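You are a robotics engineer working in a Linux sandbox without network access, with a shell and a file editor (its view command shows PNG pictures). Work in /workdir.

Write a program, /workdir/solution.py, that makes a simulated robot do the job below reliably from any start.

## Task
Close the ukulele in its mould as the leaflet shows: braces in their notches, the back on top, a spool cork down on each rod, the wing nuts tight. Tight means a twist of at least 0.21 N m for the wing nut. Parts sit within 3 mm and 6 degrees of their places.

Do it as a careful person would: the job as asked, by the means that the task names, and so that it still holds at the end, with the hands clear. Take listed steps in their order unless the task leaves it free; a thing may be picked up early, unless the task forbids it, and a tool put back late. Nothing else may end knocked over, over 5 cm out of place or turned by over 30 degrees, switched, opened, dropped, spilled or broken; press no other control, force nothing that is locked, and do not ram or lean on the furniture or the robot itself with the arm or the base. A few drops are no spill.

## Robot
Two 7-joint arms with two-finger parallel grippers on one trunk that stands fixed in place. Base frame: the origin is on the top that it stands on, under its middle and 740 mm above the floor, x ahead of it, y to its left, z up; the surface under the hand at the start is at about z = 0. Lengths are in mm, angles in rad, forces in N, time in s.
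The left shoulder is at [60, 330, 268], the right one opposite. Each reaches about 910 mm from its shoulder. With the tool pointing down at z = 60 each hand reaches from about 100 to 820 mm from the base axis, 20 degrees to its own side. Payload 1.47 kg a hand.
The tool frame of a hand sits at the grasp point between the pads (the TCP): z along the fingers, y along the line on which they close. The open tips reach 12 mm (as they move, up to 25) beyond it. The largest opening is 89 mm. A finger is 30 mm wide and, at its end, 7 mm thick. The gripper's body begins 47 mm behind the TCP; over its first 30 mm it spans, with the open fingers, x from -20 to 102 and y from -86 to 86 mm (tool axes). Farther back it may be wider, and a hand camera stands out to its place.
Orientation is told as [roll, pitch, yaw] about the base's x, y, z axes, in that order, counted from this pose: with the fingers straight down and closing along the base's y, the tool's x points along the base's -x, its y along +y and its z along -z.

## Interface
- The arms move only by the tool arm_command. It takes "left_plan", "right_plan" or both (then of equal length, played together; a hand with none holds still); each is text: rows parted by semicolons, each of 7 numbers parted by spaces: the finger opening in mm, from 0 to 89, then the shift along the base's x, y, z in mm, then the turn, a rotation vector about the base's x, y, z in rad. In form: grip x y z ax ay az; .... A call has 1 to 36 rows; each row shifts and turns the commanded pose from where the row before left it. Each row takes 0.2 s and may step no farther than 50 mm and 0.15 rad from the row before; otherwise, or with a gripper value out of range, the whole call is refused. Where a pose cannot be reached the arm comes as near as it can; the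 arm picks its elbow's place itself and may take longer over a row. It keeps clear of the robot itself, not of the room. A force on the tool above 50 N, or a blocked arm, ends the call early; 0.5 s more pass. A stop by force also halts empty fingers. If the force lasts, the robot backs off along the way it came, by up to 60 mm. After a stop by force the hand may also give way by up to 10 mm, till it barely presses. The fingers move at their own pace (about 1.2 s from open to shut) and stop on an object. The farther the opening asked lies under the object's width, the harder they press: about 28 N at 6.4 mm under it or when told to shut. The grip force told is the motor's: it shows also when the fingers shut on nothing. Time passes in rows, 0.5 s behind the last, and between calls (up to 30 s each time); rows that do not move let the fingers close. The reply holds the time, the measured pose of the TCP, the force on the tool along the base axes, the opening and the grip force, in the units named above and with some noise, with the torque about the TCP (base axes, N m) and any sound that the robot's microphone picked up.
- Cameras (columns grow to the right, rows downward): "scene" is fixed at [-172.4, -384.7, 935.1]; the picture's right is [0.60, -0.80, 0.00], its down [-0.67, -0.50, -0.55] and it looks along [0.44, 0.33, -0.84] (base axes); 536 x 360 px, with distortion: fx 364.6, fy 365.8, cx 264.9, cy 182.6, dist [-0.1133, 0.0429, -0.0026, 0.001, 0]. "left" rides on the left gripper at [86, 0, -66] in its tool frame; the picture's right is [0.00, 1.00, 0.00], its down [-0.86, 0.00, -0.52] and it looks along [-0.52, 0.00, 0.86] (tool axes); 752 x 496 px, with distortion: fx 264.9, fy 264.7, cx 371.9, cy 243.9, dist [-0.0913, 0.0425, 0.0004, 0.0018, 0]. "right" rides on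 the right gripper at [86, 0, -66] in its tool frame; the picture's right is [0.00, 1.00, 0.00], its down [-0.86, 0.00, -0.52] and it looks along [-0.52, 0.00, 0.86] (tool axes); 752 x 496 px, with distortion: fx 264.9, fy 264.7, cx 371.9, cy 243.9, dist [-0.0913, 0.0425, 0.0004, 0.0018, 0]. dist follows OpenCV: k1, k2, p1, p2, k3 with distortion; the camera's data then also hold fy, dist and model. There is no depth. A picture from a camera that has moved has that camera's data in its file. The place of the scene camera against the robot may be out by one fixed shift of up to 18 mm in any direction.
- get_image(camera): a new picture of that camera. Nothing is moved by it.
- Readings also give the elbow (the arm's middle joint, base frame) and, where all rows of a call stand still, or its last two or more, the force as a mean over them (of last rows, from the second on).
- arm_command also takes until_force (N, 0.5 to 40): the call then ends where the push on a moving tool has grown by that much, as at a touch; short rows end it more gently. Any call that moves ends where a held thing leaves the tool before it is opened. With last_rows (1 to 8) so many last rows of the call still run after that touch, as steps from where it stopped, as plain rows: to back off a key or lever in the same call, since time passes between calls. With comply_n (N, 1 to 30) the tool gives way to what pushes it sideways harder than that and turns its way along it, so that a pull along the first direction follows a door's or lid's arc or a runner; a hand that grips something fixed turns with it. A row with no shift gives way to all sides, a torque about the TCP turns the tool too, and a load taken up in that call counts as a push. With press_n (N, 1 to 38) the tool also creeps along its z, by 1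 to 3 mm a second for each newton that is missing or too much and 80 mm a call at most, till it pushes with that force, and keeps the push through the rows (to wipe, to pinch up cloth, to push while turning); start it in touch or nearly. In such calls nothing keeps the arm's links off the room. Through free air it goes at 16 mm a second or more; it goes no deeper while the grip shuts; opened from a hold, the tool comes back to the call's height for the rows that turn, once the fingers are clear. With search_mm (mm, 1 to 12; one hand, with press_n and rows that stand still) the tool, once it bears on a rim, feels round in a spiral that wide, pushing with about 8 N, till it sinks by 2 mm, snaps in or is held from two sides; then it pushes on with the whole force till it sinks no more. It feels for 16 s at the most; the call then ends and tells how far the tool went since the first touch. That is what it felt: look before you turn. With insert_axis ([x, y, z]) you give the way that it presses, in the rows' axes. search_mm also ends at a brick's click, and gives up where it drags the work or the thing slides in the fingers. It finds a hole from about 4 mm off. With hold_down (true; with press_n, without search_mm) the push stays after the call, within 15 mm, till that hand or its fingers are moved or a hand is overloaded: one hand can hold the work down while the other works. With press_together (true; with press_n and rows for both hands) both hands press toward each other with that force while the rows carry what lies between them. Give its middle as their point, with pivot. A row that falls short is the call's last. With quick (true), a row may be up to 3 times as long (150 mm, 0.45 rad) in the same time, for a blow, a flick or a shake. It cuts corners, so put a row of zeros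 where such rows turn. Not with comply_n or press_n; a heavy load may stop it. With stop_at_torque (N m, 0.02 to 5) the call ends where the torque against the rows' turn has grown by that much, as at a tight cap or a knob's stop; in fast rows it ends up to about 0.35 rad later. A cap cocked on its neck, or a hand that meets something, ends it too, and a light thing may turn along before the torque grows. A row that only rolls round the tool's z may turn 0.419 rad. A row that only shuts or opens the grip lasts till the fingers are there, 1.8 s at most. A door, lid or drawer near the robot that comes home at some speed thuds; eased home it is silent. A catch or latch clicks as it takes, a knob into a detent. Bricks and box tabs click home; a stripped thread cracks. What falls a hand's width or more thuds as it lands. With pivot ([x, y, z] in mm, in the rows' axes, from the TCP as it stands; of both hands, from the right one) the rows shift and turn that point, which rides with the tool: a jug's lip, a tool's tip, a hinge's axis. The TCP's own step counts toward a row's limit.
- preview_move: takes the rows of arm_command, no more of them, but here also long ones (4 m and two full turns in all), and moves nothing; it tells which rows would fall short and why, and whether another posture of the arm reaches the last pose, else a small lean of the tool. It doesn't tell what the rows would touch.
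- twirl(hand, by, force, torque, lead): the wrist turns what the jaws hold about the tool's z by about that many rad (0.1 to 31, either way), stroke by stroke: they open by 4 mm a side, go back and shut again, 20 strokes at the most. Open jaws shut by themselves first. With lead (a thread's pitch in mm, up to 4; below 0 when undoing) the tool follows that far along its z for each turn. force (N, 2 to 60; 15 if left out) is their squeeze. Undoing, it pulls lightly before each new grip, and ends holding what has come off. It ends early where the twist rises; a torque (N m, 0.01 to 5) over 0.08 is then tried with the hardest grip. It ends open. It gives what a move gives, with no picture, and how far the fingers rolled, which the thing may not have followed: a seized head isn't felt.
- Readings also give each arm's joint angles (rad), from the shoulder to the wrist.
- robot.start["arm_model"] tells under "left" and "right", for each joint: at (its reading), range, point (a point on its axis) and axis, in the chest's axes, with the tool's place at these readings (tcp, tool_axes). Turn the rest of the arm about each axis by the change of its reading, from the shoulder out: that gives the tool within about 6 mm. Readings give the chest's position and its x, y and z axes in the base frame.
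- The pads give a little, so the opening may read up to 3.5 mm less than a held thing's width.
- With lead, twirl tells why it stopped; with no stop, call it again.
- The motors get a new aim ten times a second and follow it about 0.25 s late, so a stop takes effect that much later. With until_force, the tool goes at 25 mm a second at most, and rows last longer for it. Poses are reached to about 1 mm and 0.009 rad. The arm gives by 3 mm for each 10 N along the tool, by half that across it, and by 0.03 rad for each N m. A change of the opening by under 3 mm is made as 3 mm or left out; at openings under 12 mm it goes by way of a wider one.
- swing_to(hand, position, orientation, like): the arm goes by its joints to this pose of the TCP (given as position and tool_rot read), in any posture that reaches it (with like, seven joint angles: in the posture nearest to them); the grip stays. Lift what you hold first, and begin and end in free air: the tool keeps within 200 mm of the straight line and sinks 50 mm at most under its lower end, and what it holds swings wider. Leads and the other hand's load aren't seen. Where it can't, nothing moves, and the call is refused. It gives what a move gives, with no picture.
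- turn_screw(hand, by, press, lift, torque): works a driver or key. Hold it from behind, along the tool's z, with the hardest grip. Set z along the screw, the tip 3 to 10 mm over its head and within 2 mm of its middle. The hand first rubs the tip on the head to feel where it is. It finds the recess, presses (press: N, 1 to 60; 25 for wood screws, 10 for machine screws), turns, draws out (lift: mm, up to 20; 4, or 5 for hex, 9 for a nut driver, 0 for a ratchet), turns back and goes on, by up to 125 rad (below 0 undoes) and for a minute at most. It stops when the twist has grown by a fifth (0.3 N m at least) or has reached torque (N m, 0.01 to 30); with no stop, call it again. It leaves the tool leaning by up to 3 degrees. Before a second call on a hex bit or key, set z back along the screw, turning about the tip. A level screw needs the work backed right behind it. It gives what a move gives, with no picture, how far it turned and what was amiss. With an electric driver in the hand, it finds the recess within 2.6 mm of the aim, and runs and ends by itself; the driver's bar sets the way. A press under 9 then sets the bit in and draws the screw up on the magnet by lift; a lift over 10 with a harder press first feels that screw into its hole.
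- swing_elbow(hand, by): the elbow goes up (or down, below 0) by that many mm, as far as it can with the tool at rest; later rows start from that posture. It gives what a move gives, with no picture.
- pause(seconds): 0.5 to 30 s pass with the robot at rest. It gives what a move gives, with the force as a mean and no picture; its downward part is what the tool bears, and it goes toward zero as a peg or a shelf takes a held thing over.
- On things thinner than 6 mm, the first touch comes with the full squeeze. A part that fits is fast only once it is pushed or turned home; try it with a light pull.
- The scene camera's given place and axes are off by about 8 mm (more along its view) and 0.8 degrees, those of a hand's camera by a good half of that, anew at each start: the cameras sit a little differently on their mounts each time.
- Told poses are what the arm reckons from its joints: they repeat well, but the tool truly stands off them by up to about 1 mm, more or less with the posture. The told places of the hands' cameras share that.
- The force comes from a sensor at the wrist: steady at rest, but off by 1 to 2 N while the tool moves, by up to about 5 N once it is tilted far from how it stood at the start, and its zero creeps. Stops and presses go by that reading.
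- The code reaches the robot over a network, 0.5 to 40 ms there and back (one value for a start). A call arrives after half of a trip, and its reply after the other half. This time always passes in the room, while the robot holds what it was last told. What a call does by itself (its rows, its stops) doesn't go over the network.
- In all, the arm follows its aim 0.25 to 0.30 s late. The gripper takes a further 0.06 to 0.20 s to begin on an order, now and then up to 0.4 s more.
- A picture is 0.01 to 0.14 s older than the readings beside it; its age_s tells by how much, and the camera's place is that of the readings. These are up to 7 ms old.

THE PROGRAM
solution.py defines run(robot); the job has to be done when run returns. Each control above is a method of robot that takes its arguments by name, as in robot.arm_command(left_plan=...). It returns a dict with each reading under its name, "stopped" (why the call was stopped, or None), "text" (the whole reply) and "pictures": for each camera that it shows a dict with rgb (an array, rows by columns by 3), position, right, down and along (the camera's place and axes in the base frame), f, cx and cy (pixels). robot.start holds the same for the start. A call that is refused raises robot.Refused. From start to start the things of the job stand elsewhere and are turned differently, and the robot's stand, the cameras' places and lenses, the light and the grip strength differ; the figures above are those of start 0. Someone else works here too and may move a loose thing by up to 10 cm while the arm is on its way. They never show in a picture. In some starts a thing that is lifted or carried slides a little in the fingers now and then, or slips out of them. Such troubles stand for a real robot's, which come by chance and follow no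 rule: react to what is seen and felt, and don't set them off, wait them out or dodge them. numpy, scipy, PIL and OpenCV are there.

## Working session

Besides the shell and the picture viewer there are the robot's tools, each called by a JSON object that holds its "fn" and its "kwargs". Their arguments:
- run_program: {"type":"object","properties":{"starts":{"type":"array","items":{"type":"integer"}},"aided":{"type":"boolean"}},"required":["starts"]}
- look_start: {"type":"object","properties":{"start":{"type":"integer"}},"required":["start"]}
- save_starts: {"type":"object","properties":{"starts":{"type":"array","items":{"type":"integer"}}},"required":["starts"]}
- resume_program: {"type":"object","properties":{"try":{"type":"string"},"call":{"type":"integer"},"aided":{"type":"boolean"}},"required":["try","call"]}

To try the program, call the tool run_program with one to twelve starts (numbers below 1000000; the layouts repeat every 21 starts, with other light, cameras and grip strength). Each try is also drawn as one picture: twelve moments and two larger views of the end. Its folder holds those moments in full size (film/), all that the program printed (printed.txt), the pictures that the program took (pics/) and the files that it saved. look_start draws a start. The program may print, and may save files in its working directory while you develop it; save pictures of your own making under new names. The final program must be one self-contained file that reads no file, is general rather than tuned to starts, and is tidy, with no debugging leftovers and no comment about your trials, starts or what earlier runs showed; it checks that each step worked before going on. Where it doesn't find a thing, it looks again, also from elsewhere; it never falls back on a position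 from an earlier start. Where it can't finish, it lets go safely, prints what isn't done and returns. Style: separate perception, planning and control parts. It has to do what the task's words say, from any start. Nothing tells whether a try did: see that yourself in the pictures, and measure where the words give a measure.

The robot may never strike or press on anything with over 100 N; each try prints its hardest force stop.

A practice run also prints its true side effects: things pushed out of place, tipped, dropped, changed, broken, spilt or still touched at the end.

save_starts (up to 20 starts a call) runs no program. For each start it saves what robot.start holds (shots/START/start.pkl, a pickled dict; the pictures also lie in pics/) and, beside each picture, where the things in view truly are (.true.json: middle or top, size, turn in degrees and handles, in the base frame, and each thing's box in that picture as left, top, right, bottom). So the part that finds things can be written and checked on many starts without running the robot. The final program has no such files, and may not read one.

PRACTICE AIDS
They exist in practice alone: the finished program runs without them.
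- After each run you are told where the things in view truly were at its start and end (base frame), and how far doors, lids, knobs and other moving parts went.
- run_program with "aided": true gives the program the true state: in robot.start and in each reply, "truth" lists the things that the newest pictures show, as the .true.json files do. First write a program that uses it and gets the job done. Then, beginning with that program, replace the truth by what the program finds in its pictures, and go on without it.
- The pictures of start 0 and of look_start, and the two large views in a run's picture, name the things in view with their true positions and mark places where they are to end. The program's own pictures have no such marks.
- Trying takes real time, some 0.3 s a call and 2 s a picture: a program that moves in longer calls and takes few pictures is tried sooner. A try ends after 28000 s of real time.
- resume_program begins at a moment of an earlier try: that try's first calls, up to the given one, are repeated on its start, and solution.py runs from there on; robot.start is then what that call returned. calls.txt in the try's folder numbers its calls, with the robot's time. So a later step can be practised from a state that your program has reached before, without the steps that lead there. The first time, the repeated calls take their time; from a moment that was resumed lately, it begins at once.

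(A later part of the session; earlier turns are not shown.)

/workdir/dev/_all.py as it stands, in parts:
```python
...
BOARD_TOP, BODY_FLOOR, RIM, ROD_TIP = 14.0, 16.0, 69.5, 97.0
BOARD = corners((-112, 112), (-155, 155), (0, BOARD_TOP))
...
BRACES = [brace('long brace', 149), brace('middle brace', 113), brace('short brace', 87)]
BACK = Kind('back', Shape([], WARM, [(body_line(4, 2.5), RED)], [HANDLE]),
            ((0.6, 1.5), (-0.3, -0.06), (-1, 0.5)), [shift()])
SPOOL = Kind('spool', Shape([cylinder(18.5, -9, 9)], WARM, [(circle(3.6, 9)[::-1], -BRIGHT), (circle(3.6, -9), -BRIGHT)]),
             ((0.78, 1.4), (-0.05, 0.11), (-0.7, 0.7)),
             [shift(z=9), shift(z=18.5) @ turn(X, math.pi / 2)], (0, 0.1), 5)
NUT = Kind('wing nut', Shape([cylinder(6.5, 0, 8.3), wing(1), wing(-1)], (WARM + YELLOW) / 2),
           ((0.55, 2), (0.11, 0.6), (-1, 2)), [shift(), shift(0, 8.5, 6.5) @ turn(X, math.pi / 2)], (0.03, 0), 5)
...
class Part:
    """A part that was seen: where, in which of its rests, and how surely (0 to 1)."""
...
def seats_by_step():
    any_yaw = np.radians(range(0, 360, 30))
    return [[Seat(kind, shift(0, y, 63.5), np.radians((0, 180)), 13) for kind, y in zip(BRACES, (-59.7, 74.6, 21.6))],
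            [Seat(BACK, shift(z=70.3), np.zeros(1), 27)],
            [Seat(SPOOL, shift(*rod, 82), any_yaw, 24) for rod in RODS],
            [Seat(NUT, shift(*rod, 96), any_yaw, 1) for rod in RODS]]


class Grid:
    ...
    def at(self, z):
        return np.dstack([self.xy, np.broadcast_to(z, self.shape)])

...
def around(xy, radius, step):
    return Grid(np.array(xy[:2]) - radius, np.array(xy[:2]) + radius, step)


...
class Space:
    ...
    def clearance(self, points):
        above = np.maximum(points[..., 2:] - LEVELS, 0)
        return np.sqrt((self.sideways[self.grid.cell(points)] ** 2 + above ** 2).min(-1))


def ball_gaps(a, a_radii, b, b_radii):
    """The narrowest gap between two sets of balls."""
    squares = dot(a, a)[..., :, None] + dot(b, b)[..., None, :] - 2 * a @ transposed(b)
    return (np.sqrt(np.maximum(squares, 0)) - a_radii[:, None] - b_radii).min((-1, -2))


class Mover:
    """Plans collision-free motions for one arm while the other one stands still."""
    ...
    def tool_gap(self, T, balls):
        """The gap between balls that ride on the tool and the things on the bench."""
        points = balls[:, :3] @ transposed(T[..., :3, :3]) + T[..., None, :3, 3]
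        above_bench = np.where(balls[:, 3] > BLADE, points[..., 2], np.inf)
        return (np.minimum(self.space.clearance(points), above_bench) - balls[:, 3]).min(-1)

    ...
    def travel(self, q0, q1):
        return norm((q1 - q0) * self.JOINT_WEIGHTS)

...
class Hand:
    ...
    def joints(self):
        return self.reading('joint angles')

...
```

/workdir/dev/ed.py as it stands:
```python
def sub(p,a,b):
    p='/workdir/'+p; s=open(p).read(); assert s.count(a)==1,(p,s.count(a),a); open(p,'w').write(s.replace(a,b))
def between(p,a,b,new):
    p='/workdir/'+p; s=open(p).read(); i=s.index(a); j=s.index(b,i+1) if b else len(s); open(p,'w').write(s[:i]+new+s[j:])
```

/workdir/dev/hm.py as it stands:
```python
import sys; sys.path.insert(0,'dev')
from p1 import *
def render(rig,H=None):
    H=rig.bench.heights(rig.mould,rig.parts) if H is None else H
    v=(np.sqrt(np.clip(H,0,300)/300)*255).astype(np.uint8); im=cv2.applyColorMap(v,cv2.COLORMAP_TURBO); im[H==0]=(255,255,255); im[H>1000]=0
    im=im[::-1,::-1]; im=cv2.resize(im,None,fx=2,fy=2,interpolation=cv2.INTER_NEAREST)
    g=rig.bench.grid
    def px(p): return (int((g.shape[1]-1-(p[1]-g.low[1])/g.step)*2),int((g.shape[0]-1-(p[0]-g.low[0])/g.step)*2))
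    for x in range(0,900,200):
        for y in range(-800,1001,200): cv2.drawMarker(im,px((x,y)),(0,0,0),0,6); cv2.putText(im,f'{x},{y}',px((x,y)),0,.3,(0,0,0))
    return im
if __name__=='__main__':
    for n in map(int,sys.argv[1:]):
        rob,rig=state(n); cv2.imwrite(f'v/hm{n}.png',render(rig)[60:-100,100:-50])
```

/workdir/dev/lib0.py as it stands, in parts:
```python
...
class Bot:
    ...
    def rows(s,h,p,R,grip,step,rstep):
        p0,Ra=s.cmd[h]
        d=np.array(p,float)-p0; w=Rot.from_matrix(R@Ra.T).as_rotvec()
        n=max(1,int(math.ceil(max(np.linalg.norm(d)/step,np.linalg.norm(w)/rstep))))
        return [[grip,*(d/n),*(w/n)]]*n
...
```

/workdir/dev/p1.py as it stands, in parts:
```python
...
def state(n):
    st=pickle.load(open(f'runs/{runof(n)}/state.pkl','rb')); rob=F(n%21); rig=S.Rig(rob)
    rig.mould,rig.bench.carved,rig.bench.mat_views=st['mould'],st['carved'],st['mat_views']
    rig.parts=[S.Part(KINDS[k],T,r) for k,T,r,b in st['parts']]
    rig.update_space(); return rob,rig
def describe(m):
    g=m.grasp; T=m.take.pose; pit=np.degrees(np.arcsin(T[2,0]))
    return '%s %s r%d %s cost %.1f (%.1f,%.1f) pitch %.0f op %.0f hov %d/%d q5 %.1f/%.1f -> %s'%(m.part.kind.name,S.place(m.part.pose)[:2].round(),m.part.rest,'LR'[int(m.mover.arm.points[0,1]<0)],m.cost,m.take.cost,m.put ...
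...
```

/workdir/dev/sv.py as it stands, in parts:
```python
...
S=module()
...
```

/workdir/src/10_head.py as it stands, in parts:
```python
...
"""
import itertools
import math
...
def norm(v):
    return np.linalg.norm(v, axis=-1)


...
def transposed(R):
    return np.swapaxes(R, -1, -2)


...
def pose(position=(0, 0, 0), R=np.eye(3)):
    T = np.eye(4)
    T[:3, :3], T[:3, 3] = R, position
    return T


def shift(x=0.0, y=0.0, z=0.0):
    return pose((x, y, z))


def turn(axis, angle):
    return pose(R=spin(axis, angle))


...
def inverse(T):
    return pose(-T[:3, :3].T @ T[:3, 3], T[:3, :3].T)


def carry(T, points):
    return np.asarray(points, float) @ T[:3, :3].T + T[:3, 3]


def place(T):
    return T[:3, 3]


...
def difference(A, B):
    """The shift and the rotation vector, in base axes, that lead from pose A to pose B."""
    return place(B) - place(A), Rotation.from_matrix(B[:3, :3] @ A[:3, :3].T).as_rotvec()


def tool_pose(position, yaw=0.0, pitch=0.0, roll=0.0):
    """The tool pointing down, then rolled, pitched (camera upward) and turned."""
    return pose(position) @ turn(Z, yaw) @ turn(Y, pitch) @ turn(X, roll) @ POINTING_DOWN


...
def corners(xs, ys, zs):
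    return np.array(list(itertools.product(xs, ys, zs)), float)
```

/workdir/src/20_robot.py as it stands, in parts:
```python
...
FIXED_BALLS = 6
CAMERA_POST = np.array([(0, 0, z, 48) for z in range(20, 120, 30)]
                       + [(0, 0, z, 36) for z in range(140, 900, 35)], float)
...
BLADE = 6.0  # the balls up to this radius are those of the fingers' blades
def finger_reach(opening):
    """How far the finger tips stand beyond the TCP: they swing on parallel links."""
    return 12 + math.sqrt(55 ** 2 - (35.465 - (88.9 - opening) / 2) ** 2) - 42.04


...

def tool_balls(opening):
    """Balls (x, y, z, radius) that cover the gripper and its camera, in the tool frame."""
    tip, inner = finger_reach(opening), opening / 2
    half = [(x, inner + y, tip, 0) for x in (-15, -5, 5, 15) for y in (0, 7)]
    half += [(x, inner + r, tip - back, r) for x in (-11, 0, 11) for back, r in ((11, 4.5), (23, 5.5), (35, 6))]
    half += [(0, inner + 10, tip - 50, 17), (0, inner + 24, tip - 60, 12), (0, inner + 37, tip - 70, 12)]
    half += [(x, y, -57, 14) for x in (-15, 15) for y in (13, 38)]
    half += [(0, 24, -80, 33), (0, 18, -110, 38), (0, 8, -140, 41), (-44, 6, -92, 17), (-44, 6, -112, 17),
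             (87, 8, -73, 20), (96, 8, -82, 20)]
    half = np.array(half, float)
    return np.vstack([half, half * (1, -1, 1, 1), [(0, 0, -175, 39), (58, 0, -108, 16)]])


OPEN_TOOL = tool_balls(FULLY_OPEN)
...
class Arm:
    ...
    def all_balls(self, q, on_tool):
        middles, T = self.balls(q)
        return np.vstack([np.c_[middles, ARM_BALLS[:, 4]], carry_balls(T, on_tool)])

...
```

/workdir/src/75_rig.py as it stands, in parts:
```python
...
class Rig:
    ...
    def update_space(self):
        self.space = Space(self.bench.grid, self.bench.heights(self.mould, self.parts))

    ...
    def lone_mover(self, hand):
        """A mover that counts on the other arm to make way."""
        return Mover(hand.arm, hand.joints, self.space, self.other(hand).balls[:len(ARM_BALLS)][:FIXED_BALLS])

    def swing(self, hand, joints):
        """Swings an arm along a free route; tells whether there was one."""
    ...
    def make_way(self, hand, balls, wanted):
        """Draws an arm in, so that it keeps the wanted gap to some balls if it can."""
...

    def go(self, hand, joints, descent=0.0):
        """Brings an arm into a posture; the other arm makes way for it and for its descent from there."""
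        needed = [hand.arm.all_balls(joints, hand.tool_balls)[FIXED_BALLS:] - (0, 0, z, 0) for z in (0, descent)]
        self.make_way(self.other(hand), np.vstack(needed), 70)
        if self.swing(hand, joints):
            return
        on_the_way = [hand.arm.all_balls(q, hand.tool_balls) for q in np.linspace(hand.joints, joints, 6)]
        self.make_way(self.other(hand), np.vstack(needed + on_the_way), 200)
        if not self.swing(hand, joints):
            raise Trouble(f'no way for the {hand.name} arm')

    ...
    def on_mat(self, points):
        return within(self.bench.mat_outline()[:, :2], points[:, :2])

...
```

View /workdir/v/a.png

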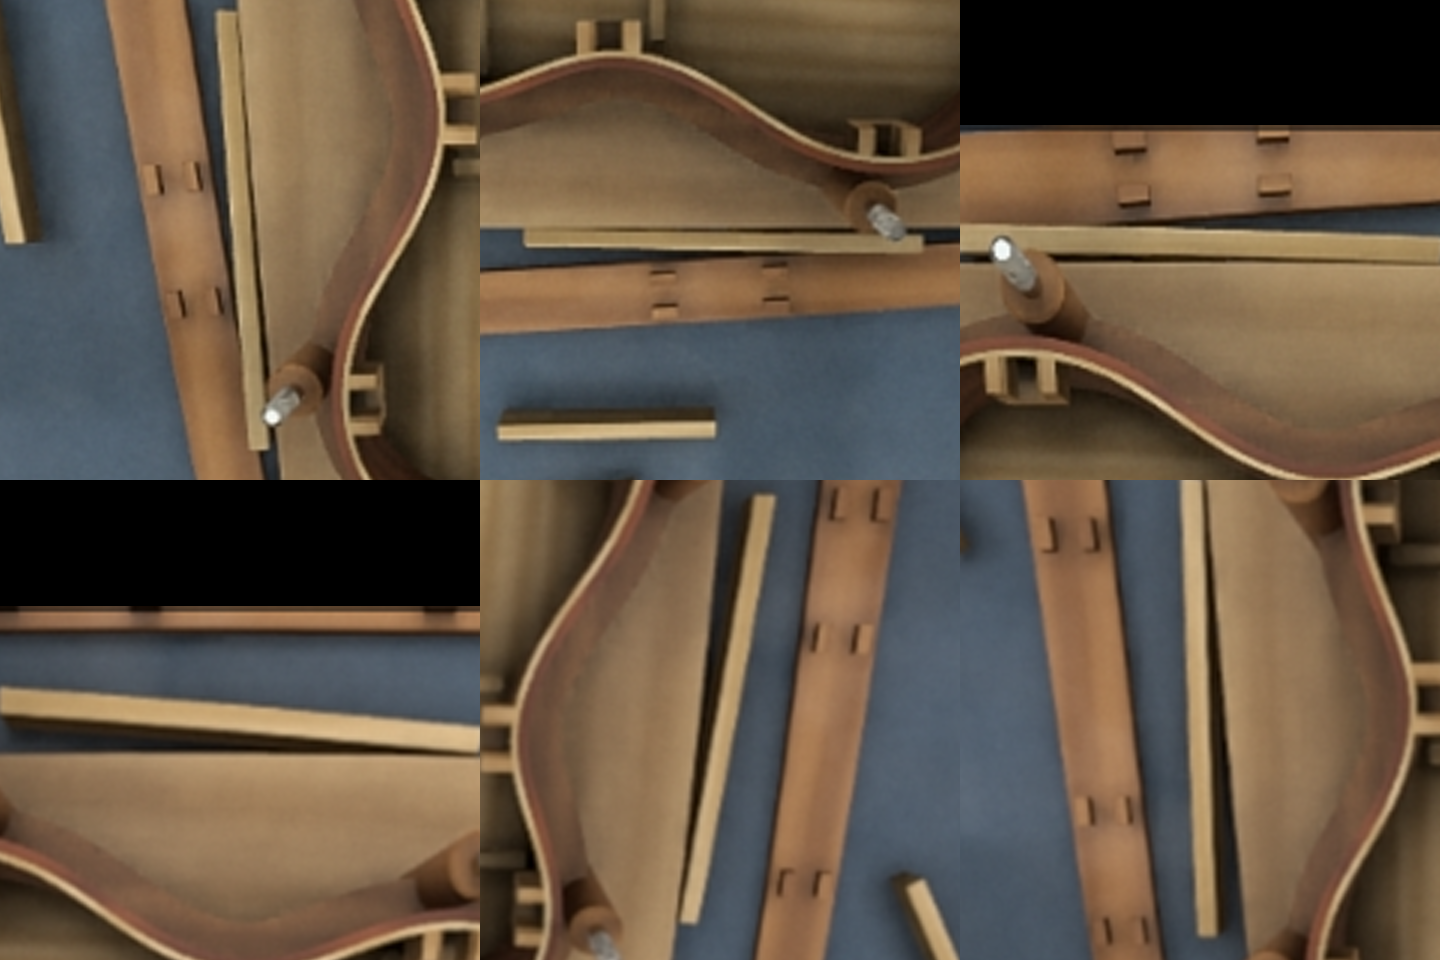

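```bash
cd /workdir; cat > src/64_grasps.py <<'EOF'
# ======================================================================================
# Planning: grasps
# ======================================================================================

STAND_UP = 1.08  # the pitch at which a part that was taken lying is put down, so that it falls upright


@dataclass(eq=False)
class Grasp:
    """The tool's pose in a part's frame, the part's width there, and the opening to come with.

    Its use tells what it is good for besides carrying: to 'seat' the part, to 'stand' it up, or to
    'pass' it to the other hand. A cramped one has a finger so near the board that it goes by feel."""
    tool: np.ndarray
    width: float
    opening: float
    cost: float
    use: str = 'carry'
    cramped: bool = False


def pinch(x, y, low, yaw, pitch, width):
    """The tool pose whose finger tips, shut on that width, meet over (x, y) and end at the height low."""
    lean, toward_corner = tool_pose((0, 0, 0), yaw, pitch), np.clip(pitch * 30, -11, 11)
    tip = carry(lean, (-toward_corner, 0, finger_reach(width)))
    return shift(*((x, y, low + (15 - abs(toward_corner)) * abs(math.sin(pitch))) - tip)) @ lean


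@functools.cache
def grasps_of(kind, rest):
    """The ways to take a part that lies in one of its rests."""
    found, quarter = [], math.pi / 2
    upright, leaning, steep = (0,), (0.15, 0.3, -0.15, -0.3), (0.55, -0.5, 0.8)
    any_pitch = upright + leaning + steep

    def add(use, x, y, low, yaws, pitches, width, rooms, cost=0.0):
        for yaw, pitch, (rank, room) in itertools.product(yaws, pitches, enumerate(rooms)):
            tool = inverse(kind.rests[rest]) @ pinch(x, y, low, yaw, pitch, width)
            found.append(Grasp(tool, width, round(width + room), cost + 2.5 * abs(pitch) + 0.3 * rank, use))

    if kind in BRACES:
        end = kind.length / 2
        for x, (low, cost) in itertools.product((0, 12, -12, end - 30, 30 - end, end - 12, 12 - end),
                                                ((1.5, 0), (4, 1)) if rest else ((3, 0), (6.5, 0.6))):
            if rest:
                add('pass' if abs(x) > 14 else 'carry', x, 0, low, (0, math.pi), any_pitch, 13, (17, 9), cost + 0.5)
            else:
                add('seat' if abs(x) < 15 else 'carry', x, 0, low, (0, math.pi), upright + leaning, 7, (17, 9), cost + abs(x) / 30)
                add('carry', x, 0, low, (0, math.pi), steep, 7, (17, 9), cost + abs(x) / 30)
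    elif kind is BACK:
        add('seat', 0, -8.5, 8, (quarter, -quarter), any_pitch, 22, (22,))
    elif kind is SPOOL:
        add('seat', 0, 0, 4, (0,), upright + leaning + steep[:2], 37, (18, 10))
        add('carry', 0, 0, 4, (0,), steep[2:], 37, (18, 10))
    elif not rest:
        add('seat', 0, 0, 11, (0, math.pi), upright, 2.6, (19,))
        add('carry', 0, 0, 10, (0, math.pi), leaning + steep, 2.6, (19,))
        add('carry', 0, 0, 7, (quarter, -quarter), any_pitch, 32.6, (14,), 0.5)
    else:
        add('stand', 0, -12, 1.3, (quarter,), upright, 32.6, (14, 9))
        add('carry', 0, 0, 1.3, (0, math.pi), any_pitch, 16.8, (14, 9), 0.3)
        for yaw in np.radians(range(0, 360, 15)):
            points = carry(turn(Z, -yaw) @ kind.rests[rest], kind.points)
            a, b = points[points[:, 1].argmin()], points[points[:, 1].argmax()]
            width, skew = b[1] - a[1], abs(b[0] - a[0])
            for slack in (0, 1, -1) if skew < 0.6 * width else ():
                x, y, _ = carry(turn(Z, yaw), (a + b) / 2 + slack * (11 - skew / 2) * X)
                add('carry', x, y, 1.3, (yaw,), any_pitch if not slack else upright + leaning, width, (14, 9),
                    0.2 + 2 * skew / width + 0.3 * abs(slack))
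    return found


def cramped_grasps(part, mould):
    """Pinches at the ends of a brace that lies along the board, with one finger hard by its side."""
    found, end = [], part.kind.length / 2 - 3
    for x, side, yaw in itertools.product((end, -end), (1, -1), (0, math.pi)):
        flank = carry(part.pose, [(x - np.sign(x) * inward, side * 3.5, 6.5) for inward in (0, 15)])
        gap = (abs(carry(inverse(mould), flank)[:, :2]) - BOARD[-1, :2]).max(1).min()
        beside = carry(inverse(mould), flank[0] + 12 * side * part.pose[:3, 1])
        depth = 7 if gap > 8.5 else flank[:, 2].min() - BOARD_TOP
        if (abs(beside[:2]) < BOARD[-1, :2]).all() and depth > -1:
            tool = shift(0, -3.8 * side, 6.5 - 13) @ pinch(x, 0, 6, yaw, 0, 7)
            found.append(Grasp(tool, 7, 16, 3 - depth / 4, cramped=True))
    return found


@functools.cache
def receiving_grasps(kind, given):
    """The ways in which the other hand can take a brace by its sides, that is held by its edges."""
    given_x = place(given.tool)[0]
    x = given_x - math.copysign(46, given_x) if abs(given_x) < 46 else 0
    return [Grasp(turn(X, flip) @ shift(z=-6.5) @ pinch(x, 0, 3, yaw, 0, 7), 7, 30, 0)
            for flip in (0, math.pi) for yaw in (0, math.pi)]


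def part_balls(part):
    """Balls that cover a part."""
    points = part.kind.points
    if part.kind in BRACES:
        points = np.linspace(-X, X, 15) * part.kind.length / 2
    elif len(points) > 30:
        points = points[::len(points) // 24]
    return np.c_[carry(part.pose, points), np.full(len(points), BLADE if part.kind in BRACES else 2)]


def laden_balls(kind, grasp, opening):
    return np.vstack([tool_balls(opening), part_balls(Part(kind, inverse(grasp.tool)))])


def is_like(A, B):
    offset, rotation = difference(A, B)
    return norm(offset) < 25 and norm(rotation) < 0.25


EOF
cat > src/66_moves.py <<'EOF'
# ======================================================================================
# Planning: moves of parts
# ======================================================================================

@dataclass(eq=False)
class Reach:
    """A pose of an arm's tool, the shift from there to where it comes in, and its posture at that point."""
    arm: Arm
    pose: np.ndarray
    approach: np.ndarray
    joints: np.ndarray
    cost: float


@dataclass(eq=False)
class Delivery:
    """Where a held part goes: into a seat, down on the bench as the part `laid`, or to the other hand's move."""
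    reach: Reach
    cost: float
    seat: Seat = None
    laid: Part = None
    passed: 'Move' = None


@dataclass(eq=False)
class Move:
    """Taking a part and delivering it."""
    part: Part
    grasp: Grasp
    reach: Reach
    delivery: Delivery
    cost: float


def cheapest(options, work_out, patience, most=200):
    """Works out options, each with its least cost, from the cheapest on, till some have worked."""
    found = []
    for least, option in sorted(options, key=lambda option: option[0])[:most]:
        if not np.isfinite(least) or len(found) >= patience or any(least > result.cost for result in found):
            break
        result = work_out(least, option)
        if result is not None:
            found.append(result)
    return min(found, key=lambda result: result.cost, default=None)


class Planner:
    """Chooses the hand, the grasp and the postures that bring a part toward one of the open seats."""

    RELAY_COST = 3.0

    def __init__(self, movers, mould, seats, on_mat, shunned):
        self.movers, self.mould, self.seats, self.shunned = movers, mould, seats, shunned
        self.space = movers[0].space
        self.depots = self.open_spots(on_mat)
        for name in ('into_seat', 'onto_bench', 'to_other_hand', 'from_depot'):
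            setattr(self, name, functools.cache(getattr(self, name)))

    def open_spots(self, on_mat):
        """Frames on the mat, well apart, with much room round them, and a cost for each."""
        spots = around(place(self.mould), 450, 10).at(0).reshape(-1, 3)
        spots = spots[on_mat(spots) & (spots[:, 0] > 60)]
        room, high_room = self.space.clearance(spots + Z), self.space.clearance(spots + 60 * Z)
        from_robot = np.min([norm(spots[:, :2] - foot[:2]) - radius for foot, radius in
                             [(CAMERA_POST[0], 130)] + [(mover.arm.points[0], 260) for mover in self.movers]], 0)
        costs = (np.maximum(55 - room, 0) / 25 + np.maximum(120 - high_room, 0) / 60 + np.maximum(-from_robot, 0) / 40
                 + norm(spots - place(self.mould)) / 1000)
        kept = []
        for i in np.argsort(np.where(room > 32, costs, np.inf))[:1500]:
            if room[i] > 32 and len(kept) < 24 and all(norm(spots[i] - spots[j]) > 40 for j in kept):
                kept.append(i)
        return [(costs[i], pose(spots[i]) @ turn(Z, yaw)) for i in kept for yaw in np.radians(range(0, 360, 30))]

    def tightness(self, poses, opening, blades=True):
        """A cost for little room round the tool at each pose; infinite where there is none."""
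        balls, gap = tool_balls(opening), self.movers[0].tool_gap
        body = gap(poses, balls[balls[:, 3] > BLADE])
        tips = gap(poses, balls[balls[:, 3] <= BLADE]) if blades else 5
        return np.where((body > 4) & (tips > 0.8), np.maximum(25 - body, 0) / 12 + np.maximum(4 - tips, 0) / 4, np.inf)

    def reach(self, mover, T, balls, cost, roll=0.0):
        """The best way for an arm to come straight down to a pose, or None."""
        hovers = np.array([90, 130, 180, 240, 300])
        gaps = np.minimum(mover.tool_gap(np.array([shift(z=z) @ T for z in hovers]), balls), 26)
        for hover in sorted({hovers[gaps.argmax()], hovers[0]}, reverse=True):
            path = [shift(z=z) @ T for z in np.linspace(hover, 0, 2 + hover // 60)]
            postures, costs = mover.postures(path, balls, roll)
            if len(costs):
                costs = costs + 0.05 * mover.travel(mover.joints, postures) + (26 - gaps[hovers == hover][0]) / 10
                costs = costs + sum(2 for tried in self.shunned if tried.arm is mover.arm and is_like(tried.pose, T))
                return Reach(mover.arm, T, hover * Z, postures[costs.argmin()], cost + costs.min())
        return None

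    def into_seat(self, mover, kind, grasp):
        """The best seat for a part in that grasp. Over a nut's seat the tool needs room for half a turn."""
        rolls = np.linspace(0, math.pi, 7) if kind is NUT else np.zeros(1)
        options = []
        for seat in self.seats:
            for yaw in seat.yaws if seat.kind is kind else ():
                T = self.mould @ seat.pose @ turn(Z, yaw) @ grasp.tool
                poses = np.array([shift(z=-12 * (kind is NUT)) @ T @ turn(Z, roll) for roll in rolls])
                cost = self.tightness(poses, max(grasp.opening, 42 * (kind is NUT)), blades=kind is not NUT).max()
                options.append((cost + np.maximum(norm(place(T) - mover.arm.points[0]) - 450, 0) / 300, (seat, T)))

        def work_out(cost, option):
            reach = self.reach(mover, option[1], laden_balls(kind, grasp, grasp.width), cost, rolls[-1])
            return reach and Delivery(reach, reach.cost, seat=option[0])

        return cheapest(options, work_out, 8)

    def from_depot(self, kind, rest, index, relays):
        return self.move(Part(kind, self.depots[index][1] @ kind.rests[rest], rest), relays, patience=2)

    def onto_bench(self, mover, kind, rest, grasp, relays):
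        """The best open spot to put a part down on, from which it can go on with so many more relays."""
        touching = kind.rests[rest]
        if grasp.use == 'stand':
            rest, rim = 0, kind.shape.solids[0][:, 1].max()
            touching = shift(0, -rim) @ turn(X, math.pi / 2 - STAND_UP) @ shift(0, rim) @ kind.rests[0]
        outline = part_balls(Part(kind, kind.rests[rest]))[:, :3] * (1, 1, 0)
        costs, frames = (np.array(column) for column in zip(*self.depots))
        room = self.space.clearance(outline @ transposed(frames[:, :3, :3]) + frames[:, None, :3, 3]).min(1)
        poses = frames @ touching @ grasp.tool
        wrist = norm((poses[:, :3, 3] - 200 * poses[:, :3, 2] - mover.arm.points[0])[:, :2])
        costs = (costs + np.where(room > 15, np.maximum(35 - room, 0) / 20, np.inf) + abs(wrist - 380) / 250
                 + self.tightness(poses, grasp.opening))

        def work_out(cost, index):
            reach = self.reach(mover, poses[index], laden_balls(kind, grasp, grasp.width), cost)
            onward = reach and self.from_depot(kind, rest, index, relays)
            return onward and Delivery(reach, reach.cost / 2 + onward.cost + self.RELAY_COST, laid=onward.part)

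        return cheapest(zip(costs, range(len(costs))), work_out, 3, 60)

    def to_other_hand(self, mover, kind, grasp):
        """Where both hands can meet, each leaning away from the other, to pass a brace on."""
        other = self.movers[mover is self.movers[0]]
        balls, options = laden_balls(kind, grasp, grasp.width), []
        for spot, yaw, taken in itertools.product(corners((220, 300, 380), range(-160, 161, 80), (140, 210, 290)),
                                                  (0, math.pi), receiving_grasps(kind, grasp)):
            for roll in np.radians((45, 135, 225, 315)):
                T = pose(spot) @ turn(Z, yaw) @ turn(X, roll)
                ways = [(T @ g.tool)[:3, 2] * (1, np.sign(m.arm.points[0, 1]), 1) for g, m in ((grasp, mover), (taken, other))]
                if np.max(ways, 0)[1:].max() < 0:
                    cost = spot[2] / 200 + abs(spot[1]) / 200 + np.maximum(60 - self.space.clearance(spot * (1, 1, 0)), 0) / 60
                    options.append((cost, (T, taken)))

        def work_out(cost, option):
            T, taken = option
            if min(mover.tool_gap(T @ grasp.tool, balls), mover.tool_gap(T @ taken.tool, OPEN_TOOL)) < 30:
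                return None
            postures, costs = mover.postures([T @ grasp.tool], balls, margin=25)
            if not len(costs):
                return None
            offer = Reach(mover.arm, T @ grasp.tool, np.zeros(3), postures[0], cost + costs[0])
            beside = Mover(other.arm, other.joints, self.space, mover.arm.all_balls(offer.joints, tool_balls(grasp.width)))
            postures, costs = beside.postures([T @ taken.tool @ shift(z=-z) for z in (80, 40, 0)],
                                              tool_balls(taken.opening), margin=4)
            onward = len(costs) and self.onto_bench(other, kind, 0, taken, 0)
            if not onward:
                return None
            reach = Reach(other.arm, T @ taken.tool, -80 * (T @ taken.tool)[:3, 2], postures[0], costs[0])
            passed = Move(Part(kind, T), taken, reach, onward, reach.cost + onward.cost)
            return Delivery(offer, offer.cost + passed.cost, passed=passed)

        return cheapest(options, work_out, 3)

    def deliver(self, mover, part, grasp, relays):
        """The best delivery for a part in a grasp; with relays it is put down so many times on its way."""
        if not relays:
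            return self.into_seat(mover, part.kind, grasp)
        if relays == 1 and grasp.use == 'pass':
            return self.to_other_hand(mover, part.kind, grasp)
        return self.onto_bench(mover, part.kind, part.rest, grasp, relays - 1)

    def move(self, part, relays, patience=5):
        """The best move for a part, with so many relays, or None."""
        uses = ({'seat'} if not relays else {'stand', 'pass'} if relays == 1 and part.rest else {'seat', 'carry', 'pass'})
        grasps = [grasp for grasp in grasps_of(part.kind, part.rest) if grasp.use in uses]
        if relays and part.kind in BRACES and not part.rest:
            grasps += cramped_grasps(part, self.mould)
        yaws = np.radians(range(0, 360, 15)) if part.kind is SPOOL and not part.rest else [0]
        options = []
        for (opening, cramped), group in itertools.groupby(sorted(grasps, key=lambda g: (g.opening, g.cramped)),
                                                           key=lambda g: (g.opening, g.cramped)):
            group = list(itertools.product(group, yaws))
            poses = np.array([part.pose @ turn(Z, yaw) @ grasp.tool for grasp, yaw in group])
            costs = self.tightness(shift(z=8 * cramped) @ poses, opening, blades=not cramped)
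            options += [(grasp.cost + cost, (mover, grasp, T))
                        for (grasp, _), T, cost in zip(group, poses, costs) for mover in self.movers
                        if norm(place(T) - 200 * T[:3, 2] - mover.arm.points[0]) < 760]

        def work_out(cost, option):
            mover, grasp, T = option
            reach = self.reach(mover, T, laden_balls(part.kind, grasp, grasp.opening), cost)
            delivery = reach and self.deliver(mover, part, grasp, relays)
            return delivery and Move(part, grasp, reach, delivery, reach.cost + delivery.cost)

        return cheapest(options, work_out, 2 if relays else patience)

    def best_move(self, parts):
        """The cheapest move for any of the parts, or None. More relays are tried only if that is dear."""
        best = None
        for relays in range(3):
            for part in parts:
                if best is None or best.cost > 2.5 + (self.RELAY_COST + 2) * relays:
                    move = self.move(part, relays)
                    if move is not None and (best is None or move.cost < best.cost):
                        best = move
        return best


EOF
sed -i 's/^import itertools/import functools\nimport itertools/' src/10_head.py
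python3 - <<'EOF'
import sys; sys.path.insert(0,'dev')
from ed import *
sub('src/20_robot.py','def tool_balls(opening):','@functools.lru_cache(200)\ndef tool_balls(opening):')
between('src/75_rig.py','    def go(self','        self.make_way(self.other(hand), np.vstack(needed), 70)','''    def go(self, hand, joints, approach=np.zeros(3)):
        """Brings an arm into a posture; the other arm makes way for it and for its approach from there."""
        balls = hand.arm.all_balls(joints, hand.tool_balls)[FIXED_BALLS:]
        needed = [balls, balls - (*approach, 0)]
''')
between('dev/p1.py','def describe',None,'''def hn(r): return 'LR'[int(r.arm.points[0,1]<0)]
def describe(m):
    g=m.grasp; T=m.reach.pose; pit=np.degrees(np.arcsin(T[2,0])); d=m.delivery
    return '%s %s r%d %s cost %.1f (%.1f,%.1f) pitch %.0f op %.0f hov %d/%d q5 %.1f/%.1f -> %s'%(m.part.kind.name,S.place(m.part.pose)[:2].round(),m.part.rest,hn(m.reach),m.cost,m.reach.cost,d.reach.cost,pit,g.opening,m.reach.approach[2],d.reach.approach[2],m.reach.joints[4],d.reach.joints[4],'seat' if d.seat else 'PASS '+describe(d.passed) if d.passed else ('up ' if g.use=='stand' else 'cramped ' if g.cramped else 'RELAY ')+str(S.place(d.laid.pose)[:2].round()))
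if __name__=='__main__':
  lim=float(sys.argv[1])
  for n in map(int,sys.argv[2:]):
    rob,rig=state(n); t=time.time(); fixed=[]; count=0; relays=0
    for seats in S.seats_by_step():
        while any(s.part is None for s in seats):
            op=[s for s in seats if s.part is None]; parts=[p for p in rig.parts if p not in fixed and any(s.kind is p.kind for s in op)]
            t1=time.time(); PL=S.Planner([rig.lone_mover(h) for h in rig.hands],rig.mould,op,rig.on_mat,[]); m=PL.best_move(parts); count+=1
            if m is None or count>40:
                print(n,'NO MOVE',[(p.kind.name,S.place(p.pose)[:2].round(),p.rest) for p in parts],round(time.time()-t1))
                for p in parts: rig.parts.remove(p)
                rig.update_space(); break
            d=m.delivery; relays+=bool(d.laid and m.grasp.use!='stand')
            if max(m.reach.cost,d.reach.cost)>lim or d.passed or m.grasp.cramped or time.time()-t1>12: print(n,describe(m),'t %.0f'%(time.time()-t1))
            h=[h for h in rig.hands if h.arm is m.reach.arm][0]; part=m.part
            try:
                h.readings[h.name+'_opening']=m.grasp.opening; rig.go(h,m.reach.joints,m.reach.approach); rig.parts.remove(m.part); rig.update_space()
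                h.held=S.Part(m.part.kind,S.inverse(m.grasp.tool)); h.readings[h.name+'_opening']=m.grasp.width; rig.go(h,d.reach.joints,d.reach.approach)
                if d.passed:
                    m=d.passed; d=m.delivery; o=rig.other(h); o.readings[o.name+'_opening']=30
                    if not rig.swing(o,m.reach.joints): print('no way to take')
                    h.held=None; h=o; rig.go(h,d.reach.joints,d.reach.approach)
            except S.Trouble as e: print(n,'TROUBLE',e,'held' if h.held else 'empty',describe(m))
            h.held=None
            if part in rig.parts: rig.parts.remove(part)
            if d.seat: d.seat.part=S.Part(m.part.kind,rig.mould@d.seat.pose); fixed.append(d.seat.part); rig.parts.append(d.seat.part)
            else: rig.parts.append(d.laid)
            rig.update_space()
    print(n,'moves',count,'relays',relays,'swings',rob.sw,'time',round(time.time()-t),flush=True)
''')
EOF
export OMP_NUM_THREADS=1 OPENBLAS_NUM_THREADS=1; (python3 dev/p1.py 3 29 22 35 > /tmp/a.txt 2>&1 &); sleep 2; timeout 500 python3 dev/p1.py 3 34 39 40; sleep 20; cat /tmp/a.txt
```

```text
34 wing nut [ 322. -218.] r1 R cost 5.9 (0.7,3.4) pitch 0 op 47 hov 90/90 q5 -0.0/-1.3 -> up [ 538. -300.] t 1
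34 wing nut [ 330. -210.] r1 R cost 5.7 (0.3,3.1) pitch 0 op 47 hov 90/90 q5 -0.0/1.2 -> up [ 548. -300.] t 1
34 NO MOVE [('wing nut', array([101.,  21.]), 1)] 1
34 moves 20 relays 2 swings 69 time 20
39 NO MOVE [('long brace', array([237.,  61.]), 0)] 0
39 wing nut [ 573. -314.] r1 R cost 5.7 (0.4,3.6) pitch -0 op 47 hov 90/90 q5 0.0/-1.8 -> up [419. 301.] t 1
39 wing nut [103.  91.] r1 R cost 6.8 (1.6,3.6) pitch 0 op 47 hov 90/90 q5 0.0/-1.9 -> up [419. 301.] t 1
39 wing nut [426. 305.] r1 L cost 6.1 (0.2,3.2) pitch 0 op 47 hov 90/90 q5 0.0/0.3 -> up [329. 341.] t 1
39 NO MOVE [('wing nut', array([472., -84.]), 1)] 0
39 moves 19 relays 1 swings 77 time 23
40 NO MOVE [('middle brace', array([169., 108.]), 1)] 0
40 TROUBLE no way for the right arm empty spool [ 596. -117.] r0 R cost 3.2 (2.2,1.0) pitch -17 op 55 hov 180/90 q5 0.3/-0.3 -> seat
40 wing nut [ 534. -153.] r1 R cost 6.7 (0.7,3.6) pitch -0 op 47 hov 90/90 q5 -0.0/-1.7 -> up [ 578. -211.] t 1
40 wing nut [ 430. -148.] r1 R cost 6.8 (1.1,3.1) pitch -0 op 47 hov 90/90 q5 0.0/-1.7 -> up [ 598. -201.] t 1
40 wing nut [331. 405.] r1 L cost 6.3 (0.5,4.0) pitch 0 op 47 hov 90/90 q5 0.0/-1.8 -> up [ 278. -121.] t 0
40 moves 20 relays 1 swings 65 time 19
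29 spool [ 177. -310.] r0 L cost 9.2 (4.8,1.3) pitch 46 op 47 hov 90/90 q5 -0.0/-0.4 -> RELAY [358. 310.] t 2
29 wing nut [81. 78.] r1 R cost 6.6 (1.6,3.0) pitch -0 op 47 hov 90/90 q5 -0.3/-1.9 -> up [ 548. -280.] t 1
29 wing nut [416. 314.] r1 L cost 6.1 (0.4,3.9) pitch 0 op 47 hov 90/90 q5 0.0/-0.8 -> up [358. 360.] t 1
29 wing nut [404. 317.] r1 L cost 5.8 (0.2,3.4) pitch 0 op 47 hov 90/90 q5 0.0/-0.4 -> up [358. 360.] t 1
29 wing nut [404. 302.] r1 L cost 6.4 (0.2,3.3) pitch 0 op 47 hov 90/90 q5 -0.0/0.3 -> up [318. 340.] t 1
29 wing nut [ 650. -211.] r1 R cost 13.8 (3.9,1.5) pitch -29 op 45 hov 300/90 q5 0.5/0.2 -> RELAY [ 281. -196.] t 1
29 wing nut [ 281. -196.] r1 L cost 6.1 (0.5,3.6) pitch 0 op 47 hov 90/90 q5 -0.0/1.3 -> up [408. 310.] t 1
29 moves 24 relays 5 swings 79 time 27
22 NO MOVE [('long brace', array([240.,  25.]), 0)] 0
22 spool [ 542. -326.] r0 R cost 3.6 (3.0,0.6) pitch 0 op 55 hov 240/90 q5 0.0/-0.0 -> seat t 0
22 wing nut [ 436. -134.] r1 L cost 12.1 (3.2,0.8) pitch -0 op 38 hov 90/90 q5 0.0/-0.0 -> RELAY [403. 314.] t 1
22 moves 23 relays 4 swings 86 time 22
35 long brace [169. 538.] r0 L cost 3.3 (3.0,0.3) pitch -2 op 24 hov 90/90 q5 2.4/0.0 -> seat t 0
35 short brace [229. 684.] r1 L cost 11.9 (2.0,2.4) pitch -9 op 30 hov 90/0 q5 -0.0/1.0 -> PASS short brace [220.   0.] r0 R cost 7.5 (1.9,1.7) pitch 0 op 30 hov 56/90 q5 -2.2/0.0 -> RELAY [97. 80.] t 1
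35 spool [102. 443.] r0 L cost 3.9 (3.7,0.2) pitch -9 op 55 hov 90/90 q5 2.6/-0.0 -> seat t 0
35 NO MOVE [('spool', array([ 64., 223.]), 0)] 0
35 wing nut [249. 232.] r1 R cost 7.8 (2.0,3.6) pitch -0 op 47 hov 90/90 q5 -0.3/-1.2 -> up [437. 240.] t 1
35 wing nut [281. 324.] r1 L cost 14.8 (5.5,0.9) pitch -0 op 41 hov 90/90 q5 -0.5/-0.1 -> RELAY [ 81. 692.] t 2
35 NO MOVE [('wing nut', array([491., 488.]), 1), ('wing nut', array([130., 379.]), 1)] 1
35 moves 18 relays 1 swings 67 time 16
```

```bash
cd /workdir; python3 - <<'EOF'
import sys; sys.path.insert(0,'dev')
from ed import *
p='src/66_moves.py'
between(p,'    def tightness','    def reach(','''    def tightness(self, poses, opening, blades=True):
        """A cost for little room round the tool at each pose; infinite where there is none."""
        balls, gap = tool_balls(opening), self.movers[0].tool_gap
        body = balls[balls[:, 3] > BLADE]
        middles = body[:, :3] @ transposed(poses[:, :3, :3]) + poses[:, None, :3, 3]
        body = np.minimum(gap(poses, body), ball_gaps(middles, body[:, 3], self.fixed[:, :3], self.fixed[:, 3]) - 6)
        tips = gap(poses, balls[balls[:, 3] <= BLADE]) if blades else 5
        return np.where((body > 4) & (tips > 0.8), np.maximum(25 - body, 0) / 12 + np.maximum(4 - tips, 0) / 4, np.inf)

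''')
sub(p,'''        self.depots = self''','''        self.fixed = np.unique(np.vstack([mover.others for mover in movers]), axis=0)
        self.depots = self''')
EOF
cat > dev/p2.py <<'EOF'
"""why no move: p2.py N x y"""
import sys; sys.path.insert(0,'dev')
from p1 import *
def setup(n,x,y):
    rob,rig=state(n); part=min(rig.parts,key=lambda p:np.hypot(*(S.place(p.pose)[:2]-(x,y))))
    for seats in S.seats_by_step():
        if any(s.kind is part.kind for s in seats): break
        rig.parts=[p for p in rig.parts if not any(s.kind is p.kind for s in seats)]+[S.Part(s.kind,rig.mould@s.pose) for s in seats]
    rig.update_space(); return rig,part,S.Planner([rig.lone_mover(h) for h in rig.hands],rig.mould,seats,rig.on_mat,[])
if __name__=='__main__':
  a=list(map(int,sys.argv[1:]))
  for n,x,y in zip(a[::3],a[1::3],a[2::3]):
    rig,part,PL=setup(n,x,y); rows=[]
    for g in S.grasps_of(part.kind,part.rest):
        for yaw in (np.radians(range(0,360,15)) if part.kind is S.SPOOL else [0]):
            T=part.pose@S.turn(S.Z,yaw)@g.tool; b=S.tool_balls(g.opening); gap=PL.movers[0].tool_gap
            rows.append((PL.tightness(T[None],g.opening)[0]+g.cost,gap(T,b[b[:,3]>6]),gap(T,b[b[:,3]<=6]),g,T))
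    ok=[r for r in rows if np.isfinite(r[0])]; print(n,x,y,'options',len(rows),'free',len(ok))
    if not ok:
        for r in sorted(rows,key=lambda r:-min(r[1]-4,r[2]-.8))[:5]: print('  body %.1f tips %.1f pitch %.0f yaw %.0f op %d'%(r[1],r[2],np.degrees(np.arcsin(r[4][2,0])),np.degrees(np.arctan2(-r[4][1,0],-r[4][0,0])),r[3].opening))
    k=0
    for i,r in enumerate(sorted(ok,key=lambda r:r[0])):
        for m in PL.movers:
            R=PL.reach(m,r[4],S.laden_balls(part.kind,r[3],r[3].opening),r[0])
            if R and k<3: k+=1; print('  rank',i,hn(R),'cost %.1f pitch %.0f yaw %.0f'%(R.cost,np.degrees(np.arcsin(r[4][2,0])),np.degrees(np.arctan2(-r[4][1,0],-r[4][0,0]))),R.joints)
        if k>=3: break
EOF
export OMP_NUM_THREADS=1 OPENBLAS_NUM_THREADS=1; python3 dev/p2.py 34 101 21 39 472 -84 35 64 223 35 491 488 35 130 379
```

```text
34 101 21 options 754 free 94
  rank 0 R cost 2.8 pitch -17 yaw 177 [ 1.26 -0.2   0.05  2.6   0.41  0.85  1.08]
  rank 0 L cost 2.9 pitch -17 yaw 177 [ 1.36 -0.26 -0.07  2.65  0.34  0.88  1.  ]
  rank 1 R cost 3.0 pitch -17 yaw -138 [ 1.06 -0.06  0.28  2.42  0.22  1.04  0.48]
39 472 -84 options 754 free 0
  body 4.7 tips -4.5 pitch 46 yaw -123 op 41
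  body 5.7 tips -4.5 pitch 46 yaw -123 op 36
  body -0.3 tips -4.5 pitch 46 yaw -108 op 38
  body 2.1 tips -4.5 pitch 46 yaw -108 op 33
  body -1.0 tips -4.5 pitch 17 yaw -48 op 33
35 64 223 options 384 free 0
  body -4.7 tips 6.2 pitch 32 yaw 169 op 55
  body -4.7 tips 3.2 pitch 32 yaw 169 op 47
  body -5.3 tips 7.7 pitch 32 yaw -161 op 55
  body -5.3 tips 2.2 pitch 32 yaw -161 op 47
  body -5.5 tips 2.2 pitch -29 yaw 49 op 55
35 491 488 options 754 free 0
  body -0.3 tips -4.5 pitch -0 yaw 19 op 45
  body -0.3 tips -4.5 pitch -0 yaw 19 op 40
  body -1.2 tips -4.5 pitch -0 yaw 34 op 41
  body -1.2 tips -4.5 pitch -0 yaw 34 op 36
  body -1.7 tips -4.5 pitch -0 yaw 19 op 45
35 130 379 options 754 free 32
  rank 1 L cost 7.2 pitch -17 yaw -132 [ 0.7  -0.73 -1.04  2.82  2.66 -1.07 -2.12]
  rank 2 L cost 6.3 pitch -17 yaw -132 [ 0.71 -0.7  -1.08  2.78  2.66 -1.06 -2.16]
  rank 3 L cost 6.6 pitch -29 yaw -132 [-0.14 -0.95 -0.66  2.98 -0.33  1.51  0.52]
```

```bash
cd /workdir; python3 dev/hm.py 35 38 && python3 - <<'EOF'
import cv2,numpy as np
a=[cv2.imread(f'/workdir/v/hm{n}.png')[80:760,0:760] for n in (35,38)]
cv2.imwrite('/workdir/v/a.png',np.hstack(a))
EOF
```

```text
(no output)
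```

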